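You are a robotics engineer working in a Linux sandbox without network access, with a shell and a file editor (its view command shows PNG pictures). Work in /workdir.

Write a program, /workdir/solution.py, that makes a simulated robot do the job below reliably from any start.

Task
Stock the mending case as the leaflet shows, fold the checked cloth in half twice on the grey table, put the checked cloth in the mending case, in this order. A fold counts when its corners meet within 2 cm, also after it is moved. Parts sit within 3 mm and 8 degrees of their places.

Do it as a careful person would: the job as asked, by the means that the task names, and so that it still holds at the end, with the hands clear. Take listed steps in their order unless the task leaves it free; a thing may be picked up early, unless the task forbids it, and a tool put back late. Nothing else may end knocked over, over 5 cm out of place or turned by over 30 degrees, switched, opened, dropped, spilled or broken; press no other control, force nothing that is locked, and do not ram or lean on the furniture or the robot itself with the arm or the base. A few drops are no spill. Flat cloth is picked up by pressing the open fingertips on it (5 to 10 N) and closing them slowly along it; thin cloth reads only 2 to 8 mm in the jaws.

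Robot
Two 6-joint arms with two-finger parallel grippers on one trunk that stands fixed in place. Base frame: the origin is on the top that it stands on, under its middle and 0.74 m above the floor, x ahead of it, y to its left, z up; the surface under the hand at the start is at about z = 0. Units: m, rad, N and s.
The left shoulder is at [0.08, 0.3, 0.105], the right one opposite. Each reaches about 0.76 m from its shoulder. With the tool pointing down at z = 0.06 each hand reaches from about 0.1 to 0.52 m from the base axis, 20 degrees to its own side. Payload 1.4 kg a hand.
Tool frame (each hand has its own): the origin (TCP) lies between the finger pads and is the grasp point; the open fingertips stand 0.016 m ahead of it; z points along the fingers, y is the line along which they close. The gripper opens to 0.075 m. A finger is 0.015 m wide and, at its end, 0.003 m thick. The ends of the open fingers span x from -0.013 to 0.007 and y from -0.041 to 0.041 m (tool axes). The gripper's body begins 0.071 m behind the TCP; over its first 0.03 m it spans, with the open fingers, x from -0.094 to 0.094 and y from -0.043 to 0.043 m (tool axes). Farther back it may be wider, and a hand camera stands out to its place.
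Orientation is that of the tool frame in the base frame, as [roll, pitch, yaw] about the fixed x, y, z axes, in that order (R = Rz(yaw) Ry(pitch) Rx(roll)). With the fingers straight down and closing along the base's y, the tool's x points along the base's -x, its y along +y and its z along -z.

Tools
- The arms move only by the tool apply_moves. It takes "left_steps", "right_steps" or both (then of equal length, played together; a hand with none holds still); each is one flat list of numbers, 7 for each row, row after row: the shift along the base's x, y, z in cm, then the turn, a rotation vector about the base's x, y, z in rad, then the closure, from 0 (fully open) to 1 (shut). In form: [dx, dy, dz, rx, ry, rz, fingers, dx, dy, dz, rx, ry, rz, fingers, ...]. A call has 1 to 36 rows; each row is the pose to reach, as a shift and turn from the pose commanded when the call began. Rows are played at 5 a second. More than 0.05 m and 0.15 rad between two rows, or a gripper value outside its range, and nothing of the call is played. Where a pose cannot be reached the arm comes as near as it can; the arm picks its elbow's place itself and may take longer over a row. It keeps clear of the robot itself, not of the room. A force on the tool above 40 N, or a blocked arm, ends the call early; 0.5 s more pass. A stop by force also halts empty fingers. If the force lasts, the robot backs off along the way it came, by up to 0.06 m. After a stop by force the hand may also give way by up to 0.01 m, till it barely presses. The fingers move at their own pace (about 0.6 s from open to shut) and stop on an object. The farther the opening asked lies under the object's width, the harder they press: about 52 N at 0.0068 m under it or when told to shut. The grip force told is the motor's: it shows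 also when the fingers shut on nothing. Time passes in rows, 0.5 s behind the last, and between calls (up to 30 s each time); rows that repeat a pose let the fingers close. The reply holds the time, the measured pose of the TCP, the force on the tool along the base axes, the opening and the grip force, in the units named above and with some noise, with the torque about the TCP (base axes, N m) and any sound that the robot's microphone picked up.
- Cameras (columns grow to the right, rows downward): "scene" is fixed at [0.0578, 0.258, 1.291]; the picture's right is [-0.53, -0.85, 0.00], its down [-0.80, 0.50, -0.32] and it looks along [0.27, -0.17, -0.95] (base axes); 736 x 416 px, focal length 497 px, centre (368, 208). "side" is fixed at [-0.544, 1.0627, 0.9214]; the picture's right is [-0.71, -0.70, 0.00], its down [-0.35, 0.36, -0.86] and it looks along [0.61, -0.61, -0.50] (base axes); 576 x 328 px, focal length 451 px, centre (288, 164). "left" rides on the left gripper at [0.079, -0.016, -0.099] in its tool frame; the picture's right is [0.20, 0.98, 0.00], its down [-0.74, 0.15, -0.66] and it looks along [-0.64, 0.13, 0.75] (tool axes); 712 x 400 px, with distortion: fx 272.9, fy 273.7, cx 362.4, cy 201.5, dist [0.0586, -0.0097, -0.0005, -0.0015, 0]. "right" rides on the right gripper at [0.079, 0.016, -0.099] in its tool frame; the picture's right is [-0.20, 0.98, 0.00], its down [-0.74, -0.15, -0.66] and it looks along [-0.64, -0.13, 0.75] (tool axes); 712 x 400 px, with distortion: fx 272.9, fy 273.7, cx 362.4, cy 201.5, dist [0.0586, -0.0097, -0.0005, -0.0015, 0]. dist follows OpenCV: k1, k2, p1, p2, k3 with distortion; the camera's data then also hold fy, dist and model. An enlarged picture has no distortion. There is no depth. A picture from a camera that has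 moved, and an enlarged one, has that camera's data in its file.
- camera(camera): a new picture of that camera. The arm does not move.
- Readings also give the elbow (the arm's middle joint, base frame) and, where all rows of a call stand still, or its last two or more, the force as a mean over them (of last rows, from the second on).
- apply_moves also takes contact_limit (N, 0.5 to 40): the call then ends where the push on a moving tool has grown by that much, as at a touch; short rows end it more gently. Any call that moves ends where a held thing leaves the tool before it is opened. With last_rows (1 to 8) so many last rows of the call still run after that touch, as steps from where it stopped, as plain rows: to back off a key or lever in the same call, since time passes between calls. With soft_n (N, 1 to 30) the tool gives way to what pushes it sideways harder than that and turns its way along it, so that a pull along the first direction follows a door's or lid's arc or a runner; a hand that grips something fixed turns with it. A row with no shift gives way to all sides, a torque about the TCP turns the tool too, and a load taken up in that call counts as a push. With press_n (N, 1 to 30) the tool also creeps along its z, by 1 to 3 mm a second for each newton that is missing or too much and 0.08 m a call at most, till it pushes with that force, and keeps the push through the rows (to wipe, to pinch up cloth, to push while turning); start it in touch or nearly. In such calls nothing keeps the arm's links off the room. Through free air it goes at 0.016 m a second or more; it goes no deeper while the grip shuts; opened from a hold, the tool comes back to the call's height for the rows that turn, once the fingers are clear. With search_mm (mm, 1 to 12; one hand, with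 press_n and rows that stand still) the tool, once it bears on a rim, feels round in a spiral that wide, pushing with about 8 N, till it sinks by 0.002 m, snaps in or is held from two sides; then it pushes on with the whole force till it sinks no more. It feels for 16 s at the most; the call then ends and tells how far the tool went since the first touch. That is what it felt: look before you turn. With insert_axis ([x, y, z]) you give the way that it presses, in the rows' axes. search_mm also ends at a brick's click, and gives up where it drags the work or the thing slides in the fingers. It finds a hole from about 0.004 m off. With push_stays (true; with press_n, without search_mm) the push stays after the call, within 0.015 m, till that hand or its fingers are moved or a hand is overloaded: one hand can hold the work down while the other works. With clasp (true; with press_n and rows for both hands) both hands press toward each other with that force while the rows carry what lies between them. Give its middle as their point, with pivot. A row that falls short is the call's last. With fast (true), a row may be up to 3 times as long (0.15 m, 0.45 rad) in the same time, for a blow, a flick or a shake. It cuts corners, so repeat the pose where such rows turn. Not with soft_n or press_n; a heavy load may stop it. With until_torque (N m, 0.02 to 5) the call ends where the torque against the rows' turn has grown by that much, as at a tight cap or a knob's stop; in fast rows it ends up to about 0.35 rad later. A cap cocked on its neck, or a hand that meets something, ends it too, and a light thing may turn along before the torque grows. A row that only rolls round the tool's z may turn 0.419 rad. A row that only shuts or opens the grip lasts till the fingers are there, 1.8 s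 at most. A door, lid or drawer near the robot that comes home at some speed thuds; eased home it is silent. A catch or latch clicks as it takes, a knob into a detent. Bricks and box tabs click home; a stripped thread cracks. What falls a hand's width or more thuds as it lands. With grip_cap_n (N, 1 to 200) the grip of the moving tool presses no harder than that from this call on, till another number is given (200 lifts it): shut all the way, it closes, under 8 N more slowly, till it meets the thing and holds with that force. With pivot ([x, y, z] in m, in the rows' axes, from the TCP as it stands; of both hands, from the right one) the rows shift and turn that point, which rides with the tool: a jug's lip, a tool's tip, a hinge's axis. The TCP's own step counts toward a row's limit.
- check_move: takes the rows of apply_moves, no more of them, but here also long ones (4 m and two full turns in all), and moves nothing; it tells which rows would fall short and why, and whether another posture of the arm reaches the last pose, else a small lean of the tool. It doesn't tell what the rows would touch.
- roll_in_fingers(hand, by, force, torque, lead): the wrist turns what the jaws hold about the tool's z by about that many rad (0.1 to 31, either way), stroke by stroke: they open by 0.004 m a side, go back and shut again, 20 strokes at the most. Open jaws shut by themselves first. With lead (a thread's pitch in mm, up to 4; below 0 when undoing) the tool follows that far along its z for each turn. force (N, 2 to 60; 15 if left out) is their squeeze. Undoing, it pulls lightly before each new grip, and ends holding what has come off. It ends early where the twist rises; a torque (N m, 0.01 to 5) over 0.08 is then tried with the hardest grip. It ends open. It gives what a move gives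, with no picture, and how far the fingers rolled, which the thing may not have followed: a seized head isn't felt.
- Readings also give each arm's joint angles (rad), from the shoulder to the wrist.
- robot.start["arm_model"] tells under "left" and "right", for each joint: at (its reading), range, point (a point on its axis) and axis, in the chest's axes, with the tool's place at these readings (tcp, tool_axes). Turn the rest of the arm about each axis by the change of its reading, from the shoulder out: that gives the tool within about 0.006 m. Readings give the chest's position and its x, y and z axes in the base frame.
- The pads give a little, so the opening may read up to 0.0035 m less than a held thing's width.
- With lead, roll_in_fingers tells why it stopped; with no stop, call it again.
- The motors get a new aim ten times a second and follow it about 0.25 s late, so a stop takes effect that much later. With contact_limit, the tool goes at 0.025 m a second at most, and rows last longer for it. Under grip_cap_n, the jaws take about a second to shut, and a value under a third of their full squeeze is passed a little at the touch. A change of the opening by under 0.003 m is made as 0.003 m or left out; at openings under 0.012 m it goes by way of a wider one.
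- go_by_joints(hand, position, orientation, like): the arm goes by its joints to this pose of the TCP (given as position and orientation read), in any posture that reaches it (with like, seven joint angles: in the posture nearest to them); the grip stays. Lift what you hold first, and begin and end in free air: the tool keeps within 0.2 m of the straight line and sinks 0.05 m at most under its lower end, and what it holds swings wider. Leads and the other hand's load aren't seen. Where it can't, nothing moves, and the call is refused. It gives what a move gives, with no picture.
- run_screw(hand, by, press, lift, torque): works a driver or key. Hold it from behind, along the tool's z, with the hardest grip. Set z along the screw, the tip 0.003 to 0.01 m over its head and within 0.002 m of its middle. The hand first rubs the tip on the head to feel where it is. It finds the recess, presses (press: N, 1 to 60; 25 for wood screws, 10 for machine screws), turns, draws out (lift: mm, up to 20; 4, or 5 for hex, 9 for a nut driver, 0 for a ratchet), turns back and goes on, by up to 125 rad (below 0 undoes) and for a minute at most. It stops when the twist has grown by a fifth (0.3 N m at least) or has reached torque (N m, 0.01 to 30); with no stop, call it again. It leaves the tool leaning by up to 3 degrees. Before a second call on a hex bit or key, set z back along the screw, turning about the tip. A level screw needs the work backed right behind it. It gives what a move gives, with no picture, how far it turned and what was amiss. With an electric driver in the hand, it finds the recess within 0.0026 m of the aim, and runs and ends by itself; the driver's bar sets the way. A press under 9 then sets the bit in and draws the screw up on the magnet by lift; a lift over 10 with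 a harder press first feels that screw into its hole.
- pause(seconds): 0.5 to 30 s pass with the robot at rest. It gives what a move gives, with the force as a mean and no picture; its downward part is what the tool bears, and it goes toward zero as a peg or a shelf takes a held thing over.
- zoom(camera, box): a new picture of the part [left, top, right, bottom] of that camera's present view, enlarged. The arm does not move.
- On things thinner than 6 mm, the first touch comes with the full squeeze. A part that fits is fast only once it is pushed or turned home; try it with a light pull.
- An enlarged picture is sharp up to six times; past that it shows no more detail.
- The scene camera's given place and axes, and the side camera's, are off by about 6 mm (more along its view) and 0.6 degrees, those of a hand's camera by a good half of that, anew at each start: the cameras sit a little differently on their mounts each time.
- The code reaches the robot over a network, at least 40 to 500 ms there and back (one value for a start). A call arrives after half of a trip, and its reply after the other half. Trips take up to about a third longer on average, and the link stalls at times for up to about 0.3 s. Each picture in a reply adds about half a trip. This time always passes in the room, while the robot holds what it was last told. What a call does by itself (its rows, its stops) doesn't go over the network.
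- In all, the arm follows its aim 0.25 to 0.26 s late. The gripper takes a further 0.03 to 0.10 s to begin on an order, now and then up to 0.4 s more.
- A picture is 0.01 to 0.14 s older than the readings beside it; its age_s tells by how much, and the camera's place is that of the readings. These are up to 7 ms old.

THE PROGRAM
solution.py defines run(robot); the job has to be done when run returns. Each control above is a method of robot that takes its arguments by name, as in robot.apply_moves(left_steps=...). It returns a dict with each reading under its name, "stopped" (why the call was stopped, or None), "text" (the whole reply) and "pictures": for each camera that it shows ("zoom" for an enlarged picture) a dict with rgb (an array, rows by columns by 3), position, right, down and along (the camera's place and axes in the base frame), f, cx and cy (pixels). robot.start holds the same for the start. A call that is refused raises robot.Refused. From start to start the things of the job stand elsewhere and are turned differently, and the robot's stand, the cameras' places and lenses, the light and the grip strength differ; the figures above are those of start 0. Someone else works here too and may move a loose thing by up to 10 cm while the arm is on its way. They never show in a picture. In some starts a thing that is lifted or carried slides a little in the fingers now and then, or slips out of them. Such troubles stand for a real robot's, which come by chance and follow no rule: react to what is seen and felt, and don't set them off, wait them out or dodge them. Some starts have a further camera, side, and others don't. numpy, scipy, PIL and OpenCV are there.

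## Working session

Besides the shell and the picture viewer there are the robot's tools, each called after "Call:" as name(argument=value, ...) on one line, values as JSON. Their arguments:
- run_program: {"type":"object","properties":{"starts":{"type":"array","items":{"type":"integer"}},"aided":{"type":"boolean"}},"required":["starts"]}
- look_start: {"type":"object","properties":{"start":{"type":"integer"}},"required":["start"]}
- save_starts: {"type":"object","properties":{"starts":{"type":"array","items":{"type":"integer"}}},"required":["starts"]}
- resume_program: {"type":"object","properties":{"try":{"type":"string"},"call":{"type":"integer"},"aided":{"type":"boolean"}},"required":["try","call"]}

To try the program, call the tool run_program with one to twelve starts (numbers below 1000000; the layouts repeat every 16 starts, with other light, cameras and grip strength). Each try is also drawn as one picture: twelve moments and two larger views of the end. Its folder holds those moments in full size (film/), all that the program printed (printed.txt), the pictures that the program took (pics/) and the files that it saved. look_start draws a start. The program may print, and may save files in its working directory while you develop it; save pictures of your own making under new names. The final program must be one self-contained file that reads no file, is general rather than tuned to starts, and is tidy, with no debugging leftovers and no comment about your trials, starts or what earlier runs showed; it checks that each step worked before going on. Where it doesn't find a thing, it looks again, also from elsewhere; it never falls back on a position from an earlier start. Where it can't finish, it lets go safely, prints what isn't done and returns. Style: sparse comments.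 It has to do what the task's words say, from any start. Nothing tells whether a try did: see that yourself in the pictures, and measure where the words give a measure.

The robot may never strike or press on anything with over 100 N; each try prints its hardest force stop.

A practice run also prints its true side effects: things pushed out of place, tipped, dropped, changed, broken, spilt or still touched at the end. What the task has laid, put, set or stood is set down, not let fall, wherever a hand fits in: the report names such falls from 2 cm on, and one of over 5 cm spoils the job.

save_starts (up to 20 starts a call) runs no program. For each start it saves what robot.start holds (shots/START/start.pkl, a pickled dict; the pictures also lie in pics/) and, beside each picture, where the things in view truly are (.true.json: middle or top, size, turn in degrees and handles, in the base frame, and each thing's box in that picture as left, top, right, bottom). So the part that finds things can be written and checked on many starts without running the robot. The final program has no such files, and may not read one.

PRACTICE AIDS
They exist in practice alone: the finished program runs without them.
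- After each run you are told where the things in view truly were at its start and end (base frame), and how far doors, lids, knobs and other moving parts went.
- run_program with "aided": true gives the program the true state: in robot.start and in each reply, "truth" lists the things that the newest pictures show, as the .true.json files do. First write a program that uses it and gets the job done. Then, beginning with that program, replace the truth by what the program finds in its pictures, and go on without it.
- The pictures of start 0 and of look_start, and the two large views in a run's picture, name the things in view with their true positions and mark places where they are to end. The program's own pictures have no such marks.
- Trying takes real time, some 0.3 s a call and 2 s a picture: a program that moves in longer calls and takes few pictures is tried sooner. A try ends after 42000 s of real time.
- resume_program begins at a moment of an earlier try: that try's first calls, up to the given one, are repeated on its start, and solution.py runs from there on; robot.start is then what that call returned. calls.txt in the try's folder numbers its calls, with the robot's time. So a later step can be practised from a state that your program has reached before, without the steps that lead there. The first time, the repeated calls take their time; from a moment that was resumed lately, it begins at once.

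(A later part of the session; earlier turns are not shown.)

View /workdir/v/a.png

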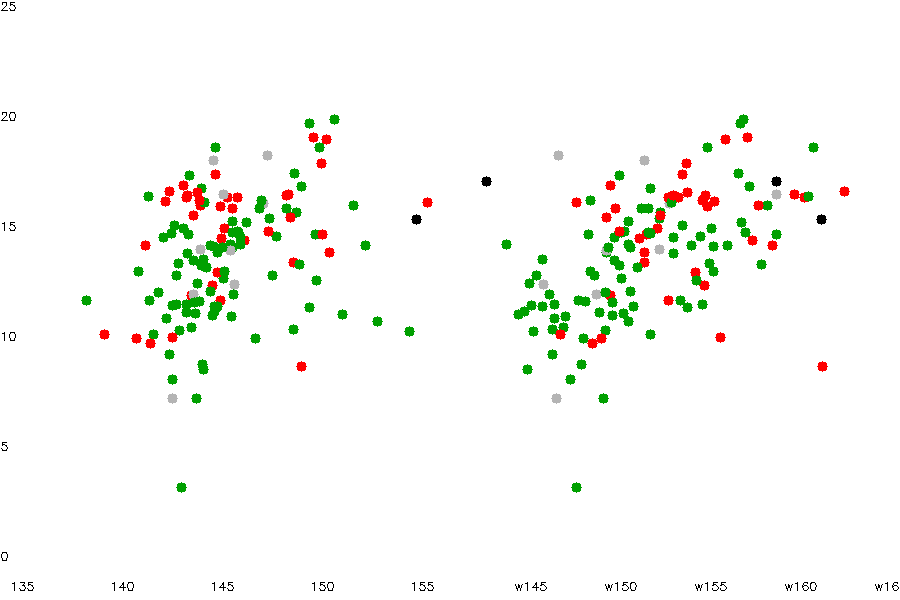

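```bash
cd /workdir && grep -n "^def \|^class " devlib.py; grep -n "def find_corner" -A26 src/7_cloth.py; grep -n "def runviews" -A22 devlib.py | cut -c1-200; grep -n "def toview\|def mkview\|def asview" -A6 devlib.py | cut -c1-200
```

```text
3:def dev(*a,level=1,**k):
8:def picframe(p): return pose(p['position'],Rotation.from_matrix(np.array([p['right'],p['down'],p['along']]).T).as_matrix())
9:def shot(i,name='scene'):
14:def truth(i):
20:def bgr(v): return np.ascontiguousarray(v.rgb[...,::-1].astype(np.uint8))
21:def dots(im,uv,col=(0,255,0),r=0):
25:def truecase(i):
27:def trueparts(i):
30:def fingers_in_camera(gap,mount=CAMERA):
32:def picview(f,cast=None,gap=.075):
38:def runviews(run):
49:def load(m): return View(cv2.imread(m['file'])[...,::-1],m['focal'],m['centre'],m['frame'],m['cast'],m['screens'])
50:def state(f):
55:def keep(*a): pass
56:def note_call(*a): pass
57:def shot_rig(i):
66:def layout(i):
89:def find_corner(views, guess, along, across, reach=.03):
90-    """The corner near the guess from which the cloth extends along and across; None if there is none."""
91-    coarse, fine = (reach + .02, reach + .04, .002, span(.24, .06)), (.032, .06, .0008, span(.15, .025))
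92-    for outside, inside, step, turns in (coarse, fine):
93-        steps = np.arange(-outside, inside, step)
94-        fits = []
95-        for turn in turns:
96-            axes = np.array([along, across]) @ rot(turn * Z).T
97-            evidence = cloth_evidence(views, guess + grid(steps, steps) @ axes, .08).reshape(len(steps), -1) * step ** 2
98-            sums = evidence[::-1, ::-1].cumsum(0).cumsum(1)[::-1, ::-1]
99-            offset = steps[[*np.unravel_index(sums.argmax(), sums.shape)]] - step / 2
100-            fits.append((sums.max() - evidence.clip(0).sum(), (evidence > 0).sum() * step ** 2, offset, axes))
101-        _, area, offset, (along, across) = max(fits, key=lambda fit: fit[0])
102-        if area < .0004 or offset.min() < .006 - outside:
103-            return None
104-        guess = guess + offset @ [along, across]
105-    return guess
106-
107-
108-def edge_turn(views, corner, across):
109-    """How far the edge that runs from the corner is turned from this direction; the cloth lies to its right."""
110-    steps, reach = span(.04, .001), np.arange(.01, .125, .003)
111-    evidence = cloth_evidence(views, corner + grid(steps, reach) @ [np.cross(across, Z), across], .08).reshape(len(steps), -1)
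112-    lines = grid(span(.004, .001), span(.25, .01))
113-    rows = np.round((lines @ [np.ones(len(reach)), reach] - steps[0]) / .001).astype(int)
114-    beyond = evidence[::-1].cumsum(0)[::-1][rows, np.arange(len(reach))].sum(1)
115-    return -lines[(beyond - abs(lines[:, 1])).argmax(), 1]
38:def runviews(run):
39-    """views of a run: list of dicts with .view loaded lazily"""
40-    d=glob.glob(f'/workdir/runs/{run}')[0]; out=[]
41-    with open(d+'/views.pkl','rb') as f:
42-        while True:
43-            try: out.append(pickle.load(f))
44-            except EOFError: break
45-    fs=sorted(glob.glob(d+'/pics/*_zoom.png'),key=lambda f:int(f.split('/')[-1].split('_')[0]))
46-    if len(fs)!=len(out): print('pictures',len(fs),'views',len(out))
47-    for m,f in zip(out[::-1],fs[::-1]): m['file']=f
48-    return out
49-def load(m): return View(cv2.imread(m['file'])[...,::-1],m['focal'],m['centre'],m['frame'],m['cast'],m['screens'])
50-def state(f):
51-    import io
52-    class U(pickle.Unpickler):
53-        def persistent_load(self, name): return globals()[name]
54-    return U(open('/workdir/runs/'+f,'rb')).load()
55-def keep(*a): pass
56-def note_call(*a): pass
57-def shot_rig(i):
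58-    start=pickle.load(open(f'/workdir/shots/{i}/start.pkl','rb'))
59-    class R:
60-        class Refused(Exception): pass
```

```bash
cd /workdir && cat > t190.py <<'E'
from devlib import *
import re,os
out=[];cells=[]
for name in sorted(os.listdir('runs')):
    if not re.match(sys.argv[1],name) or not os.path.exists(f'runs/{name}/log.txt'): continue
    T_=open(f'runs/{name}/log.txt').read()
    if 'STATE fold2' not in T_ or T_.count('STATE ready2')!=1: continue
    T_=T_[:T_.index('STATE fold2')]; t=T_[T_.index('STATE ready2'):]
    n,w=re.findall(r'(\d+) \d+s +NOTE width (\S+)',t)[0]; n=int(n)
    top=float(re.findall(r'cloth sheet .*\| max \d+ (\S+)',T_)[-1])*1000
    p=np.array([[float(x) for x in w.split(',')] for w in re.findall(r'now pressed (.*)',t)[0].replace('|','').split()])
    b=unit(flat(p[0]+p[3]-p[1]-p[2])); a=np.cross(Z,b); mid=(p[0]+p[3])/2; F=np.array([-b,a]).T
    f=state(f'{name}/state_ready2.pkl'); s=SecondFold(f.rig,f.sheet); L,R=f.rig.arms
    V={v['camera']:load(v) for v in runviews(name) if n-3<v['n']<=n}
    C={arm:find_corner([V[arm.side],V['scene']],s.corners[arm],s.onward,s.inward(arm))*1000 for arm in (L,R)}
    ahead=(C[L]-C[R])@s.onward; w2=(C[L]-C[R])@s.inward(R)
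    out.append((int(name[:3]),w2,ahead,*((C[L]-mid)@F),*((C[R]-mid)@F),*((p[4]-C[L])@F),*((p[5]-C[R])@F),top))
    g=grid(np.arange(-.03,.06,.0005),np.arange(.11,.19,.0005)); P=flat(mid/1000)+g@F.T
    uv=V['left'].project(P).astype(np.float32)[:,:2].reshape(180,160,2); im=cv2.remap(bgr(V['left']),uv[...,0],uv[...,1],cv2.INTER_LINEAR)
    im=np.clip(im*(200/np.percentile(im,97)),0,255).astype(np.uint8)
    for q,c in ((C[L],(0,255,0)),(p[4],(0,0,255))):
        d=(q-mid)@F; cv2.circle(im,(int((d[1]-110)*2),int((d[0]+30)*2)),3,c,-1)
    cv2.putText(im,f"{name.replace('_start','/')} z{top:.0f}",(3,12),0,.42,(0,255,255),1); cells.append((top,im))
A=np.array(out); np.save('v/lc.npy',A); N='run w ahead CLd CLa CRd CRa eLd eLa eRd eRa top'.split()
for n,c in zip(N,A.T): print('%-6s %.1f sd %.1f'%(n,c.mean(),c.std()),' on w %.2f on ahead %.2f'%tuple(np.polyfit(A[:,k],c,1)[0] for k in (1,2)),'ridge corr %.2f'%np.corrcoef(c,A[:,-1]>=29)[0,1])
cells=[c[1] for c in sorted(cells,key=lambda c:c[0])]
while len(cells)%12: cells.append(cells[0]*0)
cv2.imwrite('v/a.png',np.vstack([np.hstack(cells[i:i+12]) for i in range(0,len(cells),12)]))
E
python3 t190.py '189|19[1235]'
```

```text
run    191.9 sd 1.9  on w -0.11 on ahead -0.15 ridge corr 0.06
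w      151.5 sd 4.1  on w 1.00 on ahead 0.66 ridge corr 0.34
ahead  6.6 sd 3.0  on w 0.37 on ahead 1.00 ridge corr 0.34
CLd    0.3 sd 2.7  on w 0.42 on ahead 0.66 ridge corr 0.47
CLa    153.0 sd 3.1  on w 0.61 on ahead 0.54 ridge corr 0.24
CRd    -5.1 sd 1.8  on w 0.05 on ahead -0.21 ridge corr 0.22
CRa    1.5 sd 2.5  on w -0.40 on ahead -0.13 ridge corr -0.26
eLd    13.2 sd 1.3  on w -0.01 on ahead 0.04 ridge corr -0.07
eLa    -8.0 sd 2.9  on w -0.54 on ahead -0.29 ridge corr -0.31
eRd    11.0 sd 1.1  on w -0.01 on ahead 0.05 ridge corr -0.25
eRa    29.1 sd 1.1  on w 0.01 on ahead -0.07 ridge corr 0.15
top    26.7 sd 8.6  on w 0.83 on ahead 1.03 ridge corr 0.93
```

View /workdir/v/a.png

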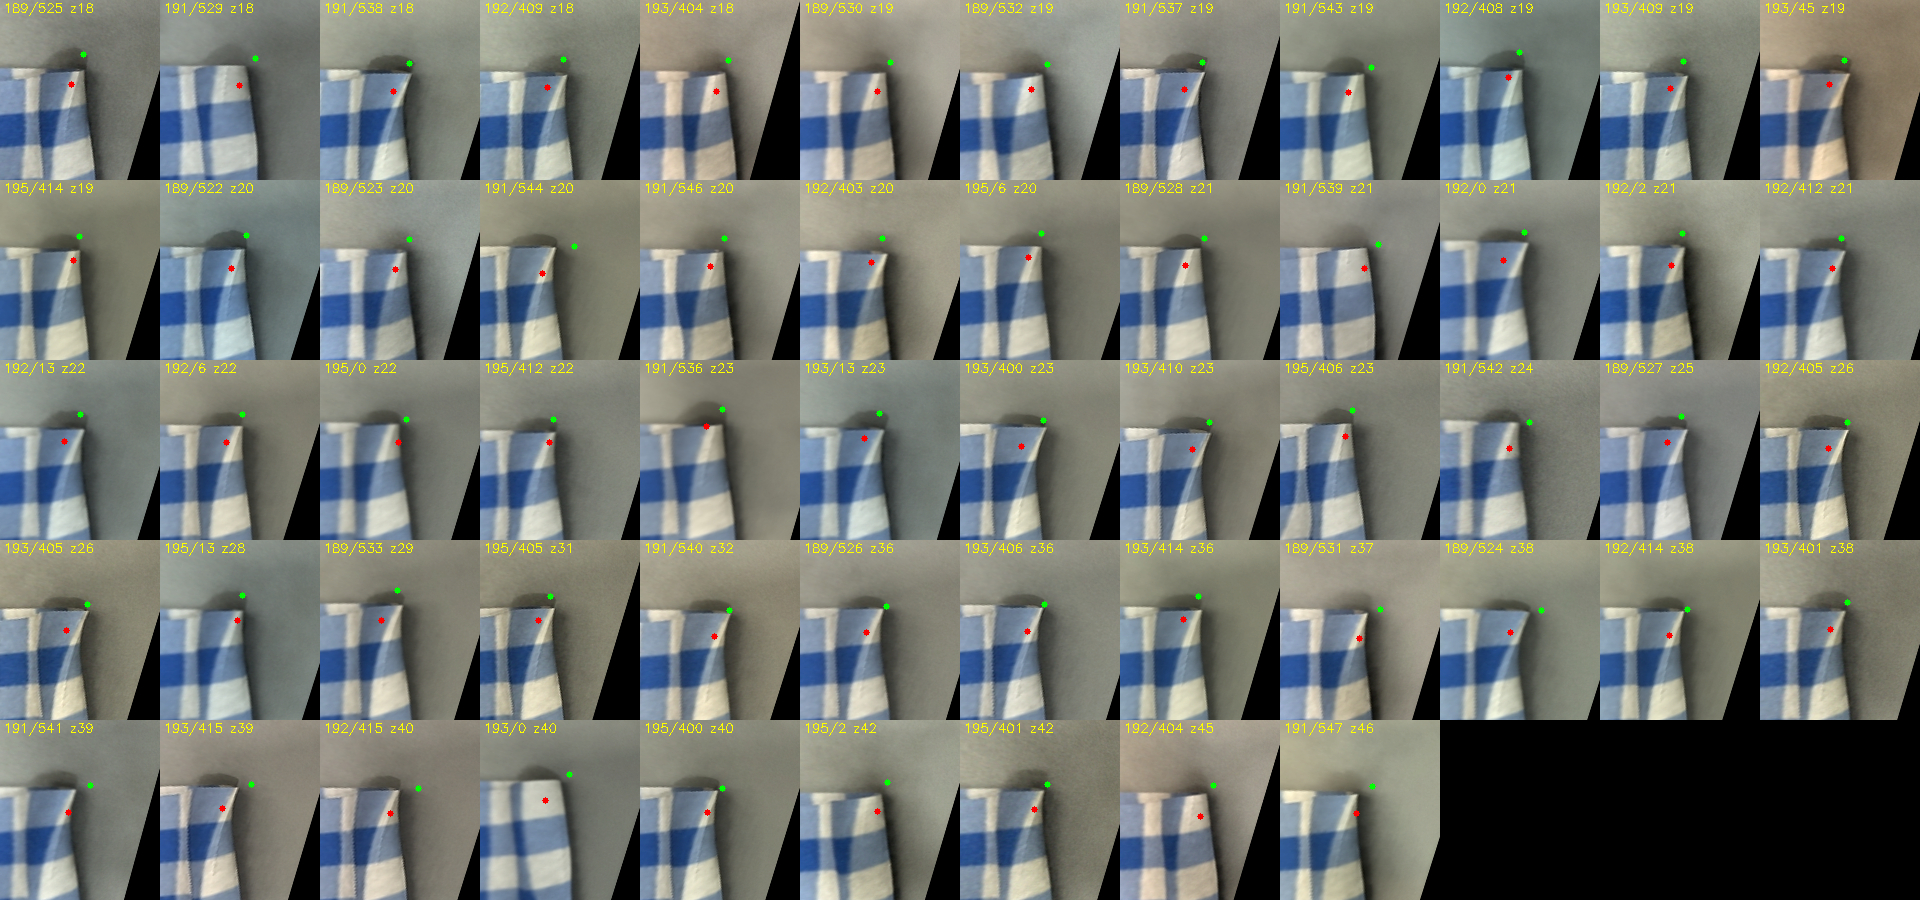

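```bash
cd /workdir && grep -n "def cloth_evidence" -A22 src/*.py | cut -d- -f3- | cut -c1-160; cat > t191.py <<'E'
from devlib import *
import re,os,pickle
out=[]
def quadrant(views,guess,along,across,outside,inside,step=.0005):
    steps=np.arange(-outside,inside,step)
    evidence=cloth_evidence(views,guess+grid(steps,steps)@[along,across],.08).reshape(len(steps),-1)
    sums=evidence[::-1,::-1].cumsum(0).cumsum(1)[::-1,::-1]
    return guess+(steps[[*np.unravel_index(sums.argmax(),sums.shape)]]-step/2)@[along,across]
for name in sorted(os.listdir('runs')):
    if not re.match(sys.argv[1],name) or not os.path.exists(f'runs/{name}/log.txt'): continue
    T_=open(f'runs/{name}/log.txt').read()
    if 'STATE fold2' not in T_ or T_.count('STATE ready2')!=1: continue
    T_=T_[:T_.index('STATE fold2')]; t=T_[T_.index('STATE ready2'):]
    n,w=re.findall(r'(\d+) \d+s +NOTE width (\S+)',t)[0]; n=int(n)
    M,top=re.findall(r'cloth sheet .*\| max (\d+) (\S+)',T_)[-1]; top=float(top)*1000
    G=re.findall(r'GAP (\S+) (\S+)',t)
    p=np.array([[float(x) for x in w.split(',')] for w in re.findall(r'now pressed (.*)',t)[0].replace('|','').split()])
    b=unit(flat(p[0]+p[3]-p[1]-p[2])); a=np.cross(Z,b); mid=(p[0]+p[3])/2; F=np.array([-b,a]).T
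    f=state(f'{name}/state_ready2.pkl'); s=SecondFold(f.rig,f.sheet); L,R=f.rig.arms
    V={v['camera']:load(v) for v in runviews(name) if n-3<v['n']<=n}
    o=dict(name=name,top=top,M=int(M),G=G,p=(p-mid)@F)
    for arm in (L,R):
        c=find_corner([V[arm.side],V['scene']],s.corners[arm],s.onward,s.inward(arm)); o[arm.side[0]]=(c*1000-mid)@F
        for inside in (.02,.03,.045):
            q=c
            for _ in range(2): q=quadrant([V[arm.side]],q,s.onward,s.inward(arm),.015,inside)
            o[f'{arm.side[0]}{inside*1000:.0f}']=(q*1000-mid)@F
    out.append(o)
pickle.dump(out,open('v/lc.pkl','wb'))
r=np.array([o['top']>=29 for o in out]); P=np.array([o['p'] for o in out]); keep=np.array([o['name'][:3]!='193' for o in out])
for k in ('l','l20','l30','l45'):
    C=np.array([o[k] for o in out]); e=P[:,4]-C
    print(k,C.mean(0).round(1),C.std(0).round(1),'tip',e.mean(0).round(1),e.std(0).round(1),'ridge corr',[np.corrcoef(x[keep],r[keep])[0,1].round(2) for x in e.T])
for k in ('r','r20','r30','r45'):
    C=np.array([o[k] for o in out]); ref=np.c_[P[:,0,0],P[:,[0,3],1].min(1)]
    print(k,*[(str((C-x).mean(0).round(1))+str((C-x).std(0).round(1))) for x in (0,P[:,0],P[:,3],ref)])
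E
python3 t191.py '189|19[1235]'
```

```text
src/7_cloth.py:9:def cloth_evidence(views, points, doubt=.2, favour=1):
    """Above zero where the views show blue at the points, below zero where they show none. Near views count more."""
    points, evidence = points + 2 * LAYER * Z, np.zeros(points.shape[:-1])
    for view in views:
        pixels, weight = view.project(points), view.eye[2] / ((points - view.eye) ** 2).sum(-1)
        evidence += weight ** favour * (lookup(view.blueness, pixels) - doubt) * view.shows(pixels)
    return evidence


class Sheet:
    """The rectangle round the cloth, and the share of it that the cloth fills."""

    def __init__(self, frame, size, filled=1.):
        self.frame, self.size, self.filled = frame, np.array(size), filled
    def __repr__(self): return f'sheet {np.round(place(self.frame)[:2] * 1000)} {heading(self.frame[:3, 0]):.2f} {np.round(self.size * 1000)} {self.filled:.2f}'

    def folds(self, play=.04, filled=.78):
        """How often the cloth is folded in half; None if its outline fits no such folds."""
        halved = self.size < .75 * CLOTH
        return halved.sum() if self.filled > filled and (abs(self.size - CLOTH / (1 + halved)) < play).all() else None

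    def points(self, spare=0.):
        return apply(self.frame, grid(*[np.linspace(-half, half, 12) for half in self.size / 2 + spare], [0]))
l [  0.3 153. ] [2.7 3.1] tip [13.2 -8. ] [1.3 2.9] ridge corr [np.float64(-0.01), np.float64(-0.27)]
l20 [  3.9 150.2] [1.4 3.6] tip [ 9.5 -5.1] [2.7 4.7] ridge corr [np.float64(0.5), np.float64(0.03)]
l30 [  3.9 154.4] [1.4 2.6] tip [ 9.5 -9.4] [2.6 2.3] ridge corr [np.float64(0.5), np.float64(0.39)]
l45 [  3.7 154.4] [1.4 2.7] tip [ 9.7 -9.4] [2.6 2.3] ridge corr [np.float64(0.49), np.float64(0.41)]
r [-5.1  1.5][1.8 2.5] [1.3 1.4][1.7 2.1] [-11.5   1.7][2.2 3.9] [1.3 3. ][1.7 2.4]
r20 [-4.8  1.5][1.7 2.7] [1.5 1.4][1.6 2. ] [-11.2   1.7][2.1 4.2] [1.5 3. ][1.6 2.8]
r30 [-4.8  1.6][1.7 2.7] [1.6 1.4][1.6 2.1] [-11.2   1.7][2.  4.2] [1.6 3. ][1.6 2.8]
r45 [-4.7 -0.4][1.6 2.6] [ 1.7 -0.6][1.5 3.3] [-11.1  -0.3][2.  3.1] [1.7 1. ][1.5 2.2]
```

```bash
cd /workdir && cat > t192.py <<'E'
import pickle,numpy as np
O=pickle.load(open('v/lc.pkl','rb'))
print('left: depth across top M')
print(' | '.join('%s %.1f %.0f z%d M%d'%(o['name'][1:3],*(o['p'][4]-o['l45']),o['top'],o['M']) for o in sorted(O,key=lambda o:(o['p'][4]-o['l45'])[0])))
g=np.array([float(o['G'][0][1]) for o in O]); M=np.array([o['M'] for o in O]); P=np.array([o['p'] for o in O])
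for k,e in dict(r=P[:,5]-[o['r'] for o in O],r45=P[:,5]-[o['r45'] for o in O],c0=P[:,5]-P[:,0],c3=P[:,5]-P[:,3]).items():
    print(k,e.mean(0).round(1),e.std(0).round(1),'gap',[float(np.corrcoef(x,g)[0,1].round(2)) for x in e.T],'M',[float(np.corrcoef(x,np.minimum(M,26))[0,1].round(2)) for x in e.T])
W=np.array([o['l45']-o['r'] for o in O]); print(W.mean(0),W.std(0),W.min(0),W.max(0))
E
python3 t192.py
```

```text
left: depth across top M
91 1.7 -14 z23 M25 | 95 5.5 -7 z28 M21 | 95 5.7 -11 z20 M15 | 93 5.9 -12 z23 M15 | 92 5.9 -11 z19 M12 | 92 6.3 -9 z20 M12 | 95 6.4 -7 z19 M14 | 95 6.5 -8 z23 M11 | 95 6.6 -6 z22 M21 | 93 6.7 -11 z36 M19 | 95 6.9 -10 z31 M25 | 92 7.1 -12 z22 M14 | 89 7.5 -11 z25 M14 | 93 8.1 -9 z19 M21 | 89 8.2 -12 z18 M20 | 92 8.2 -12 z18 M15 | 89 8.3 -13 z29 M21 | 89 8.4 -11 z19 M19 | 91 8.4 -12 z20 M14 | 91 8.5 -12 z18 M19 | 93 8.6 -10 z19 M15 | 92 8.8 -12 z22 M15 | 89 9.5 -12 z21 M14 | 93 9.5 -15 z40 M23 | 95 9.7 -8 z42 M30 | 92 10.1 -10 z21 M20 | 92 10.2 -12 z21 M17 | 89 10.3 -12 z20 M15 | 95 10.3 -5 z22 M15 | 91 10.3 -8 z21 M18 | 91 10.4 -12 z19 M15 | 92 10.5 -10 z26 M12 | 92 10.5 -7 z21 M19 | 89 10.5 -9 z19 M15 | 91 10.6 -10 z19 M13 | 91 10.7 -4 z46 M29 | 93 10.7 -8 z23 M13 | 89 10.7 -9 z20 M21 | 93 10.9 -10 z26 M13 | 93 11.0 -10 z18 M17 | 95 11.0 -7 z42 M21 | 91 11.1 -8 z18 M13 | 93 11.2 -9 z38 M17 | 93 11.4 -10 z23 M21 | 92 11.5 -9 z45 M19 | 93 11.7 -7 z39 M16 | 89 12.1 -8 z38 M18 | 92 12.6 -8 z40 M36 | 95 12.7 -6 z40 M17 | 89 12.7 -10 z36 M19 | 93 12.8 -8 z36 M21 | 91 12.9 -4 z39 M27 | 91 13.2 -7 z32 M29 | 92 13.7 -8 z38 M11 | 91 13.8 -8 z20 M12 | 91 13.9 -9 z24 M14 | 89 15.2 -6 z37 M13
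r [11.  29.1] [1.1 1.1] gap [-0.08, -0.21] M [-0.2, -0.12]
r45 [10.6 31.1] [1.1 2. ] gap [-0.1, -0.15] M [-0.29, 0.05]
c0 [12.3 30.5] [1.6 2.3] gap [0.03, -0.3] M [-0.14, 0.01]
c3 [-0.5 30.8] [2.1 4. ] gap [-0.15, -0.26] M [-0.11, 0.02]
[  8.82563201 152.93087208] [2.50153193 2.28553401] [  4.46331468 146.55406623] [ 15.6337463  158.44112092]
```

```bash
cd /workdir && cp -r src old/src_v23 && cat > e.py <<'E'
from ed import *
f='7_cloth.py'
sub(f,'''def find_corner(views, guess, along, across, reach=.03):
    """The corner near the guess from which the cloth extends along and across; None if there is none."""
    coarse, fine = (reach + .02, reach + .04, .002, span(.24, .06)), (.032, .06, .0008, span(.15, .025))
    for outside, inside, step, turns in (coarse, fine):
        steps = np.arange(-outside, inside, step)
        fits = []
        for turn in turns:''','''def find_corner(views, guess, along, across, reach=.03, turned=True):
    """The corner near the guess from which the cloth extends along and across; None if there is none."""
    coarse, fine = (reach + .02, reach + .04, .002, span(.24, .06)), (.032, .06, .0008, span(.15, .025))
    for outside, inside, step, turns in (coarse, fine):
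        steps = np.arange(-outside, inside, step)
        fits = []
        for turn in turns if turned else [0]:''')
E
python3 e.py && python3 build.py x/full.py && sed -i 's/^    out.append(o)/    o["new"]=(find_corner([V["left"]],s.corners[L],s.onward,s.inward(L),turned=False)*1000-mid)@F; o["two"]=(find_corner([V["left"],V["scene"]],s.corners[L],s.onward,s.inward(L),turned=False)*1000-mid)@F; o["own"]=(find_corner([V["left"]],s.corners[L],s.onward,s.inward(L))*1000-mid)@F; o["rtwo"]=(find_corner([V["right"],V["scene"]],s.corners[R],s.onward,s.inward(R),turned=False)*1000-mid)@F; out.append(o)/; s/for k in (.l.,.l20.,.l30.,.l45.)/for k in ("l","l45","new","two","own")/; s/for k in (.r.,.r20.,.r30.,.r45.)/for k in ("r","r45","rtwo")/' t191.py && python3 t191.py '189|19[1235]'
```

```text
2774 lines
l [  0.3 153. ] [2.7 3.1] tip [13.2 -8. ] [1.3 2.9] ridge corr [np.float64(-0.01), np.float64(-0.27)]
l45 [  3.7 154.4] [1.4 2.7] tip [ 9.7 -9.4] [2.6 2.3] ridge corr [np.float64(0.49), np.float64(0.41)]
new [  3.5 157.4] [1.5 2.6] tip [ 10.  -12.4] [2.6 2.4] ridge corr [np.float64(0.5), np.float64(0.38)]
two [  3.4 157.9] [1.5 2.2] tip [ 10.  -12.9] [2.7 2.3] ridge corr [np.float64(0.5), np.float64(0.25)]
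own [  0.1 152.1] [2.5 2.8] tip [13.3 -7.1] [1.9 2.4] ridge corr [np.float64(0.4), np.float64(0.24)]
r [-5.1  1.5][1.8 2.5] [1.3 1.4][1.7 2.1] [-11.5   1.7][2.2 3.9] [1.3 3. ][1.7 2.4]
r45 [-4.7 -0.4][1.6 2.6] [ 1.7 -0.6][1.5 3.3] [-11.1  -0.3][2.  3.1] [1.7 1. ][1.5 2.2]
rtwo [-4.6 -0.5][1.6 2.4] [ 1.8 -0.6][1.5 3.1] [-11.   -0.3][2. 3.] [1.8 1. ][1.5 2.1]
```

```bash
cd /workdir && cat > e.py <<'E'
from ed import *
f='7_cloth.py'
sub(f,'''            corner = find_corner([arm.look(), overview], self.corners[arm], toward * self.onward, self.inward(arm), reach)
''','''            corner = self.corner_in([arm.look(), overview], arm, toward * self.onward, reach)
''')
sub(f,'''    def see_corners(self, arms, toward, reach=.03):
        overview = self.overview()''','''    def corner_in(self, views, arm, along, reach):
        return find_corner(views, self.corners[arm], along, self.inward(arm), reach)

    def see_corners(self, arms, toward, reach=.03):
        overview = self.overview()''')
s=open('src/'+f).read()
i=s.index('''    def see_corners(self, arms, toward, reach=.03):
        """The raised'''); j=s.index('''    def missed(self):
        """The right''')
s=s[:i]+'''    def corner_in(self, views, arm, along, reach):
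        """The raised first fold looks askew, and nearer to the other corner than it is."""
        if arm is self.rig.right:
            return super().corner_in(views, arm, along, reach)
        corner = find_corner(views, self.corners[arm], along, self.inward(arm), reach, turned=False)
        dev('NOTE width', 0. if corner is None else (self.corners[self.rig.right] - corner) @ self.inward(arm) * 1000)  #D
        return None if corner is None else corner - .013 * self.inward(arm)

    def see_corners(self, arms, toward, reach=.03):
        super().see_corners(arms, toward, reach)
        if self.rig.left in arms and abs(self.spacing() - CLOTH / 2) > .04:
            raise Trouble('the folded cloth has not the width that it should have')

'''+s[j:]
open('src/'+f,'w').write(s)
sub(f,"    WIDEN = .019\n","")
sub(f,"(.028, .032), (.0285, .0285)","(.028, .032), (.024, .0285)")
sub(f,"""        self.splays = dict(zip(self.arms, (.68, .44)))
        dev_now(self.rig, 'lift'); dev_look(self.arms)  #D
        self.go(*self.HIGH)
""","""        dev_now(self.rig, 'lift'); dev_look(self.arms)  #D
        self.go(*self.HIGH)
        self.splays = dict(zip(self.arms, (.68, .44)))
""")
E
python3 e.py; echo "VAR={n:dict(look=1,stow=0) for n in range(600)}" > x/var.py; python3 bx.py x/var.py x/c20.py && python3 -u mock.py 6 | grep -v TIGHT | tail -12 | cut -c1-200
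```

```text
2811 lines
== 6
17 30s  slide [0.3   0.168 0.   ] -0.2 left right [0.33 0.34 0.29 0.29] [0.33 0.1  0.25 0.06] expect sheet [307. 173.] 0.02 [340. 340.] 0.93
70 155s  slide [0.2404 0.135  0.    ] -1.3508 left right [0.32 0.3  0.41 0.19] [0.32 0.06 0.18 0.14] expect sheet [296. 167.] -1.27 [166. 333.] 1.00
86 189s  slide [0.2404 0.135  0.    ] -0.0795 left right [0.41 0.2  0.36 0.16] [0.18 0.13 0.12 0.11] expect sheet [249. 139.] -1.34 [166. 333.] 1.00
134 306s  END [ 0.252 -0.14   0.   ]
```

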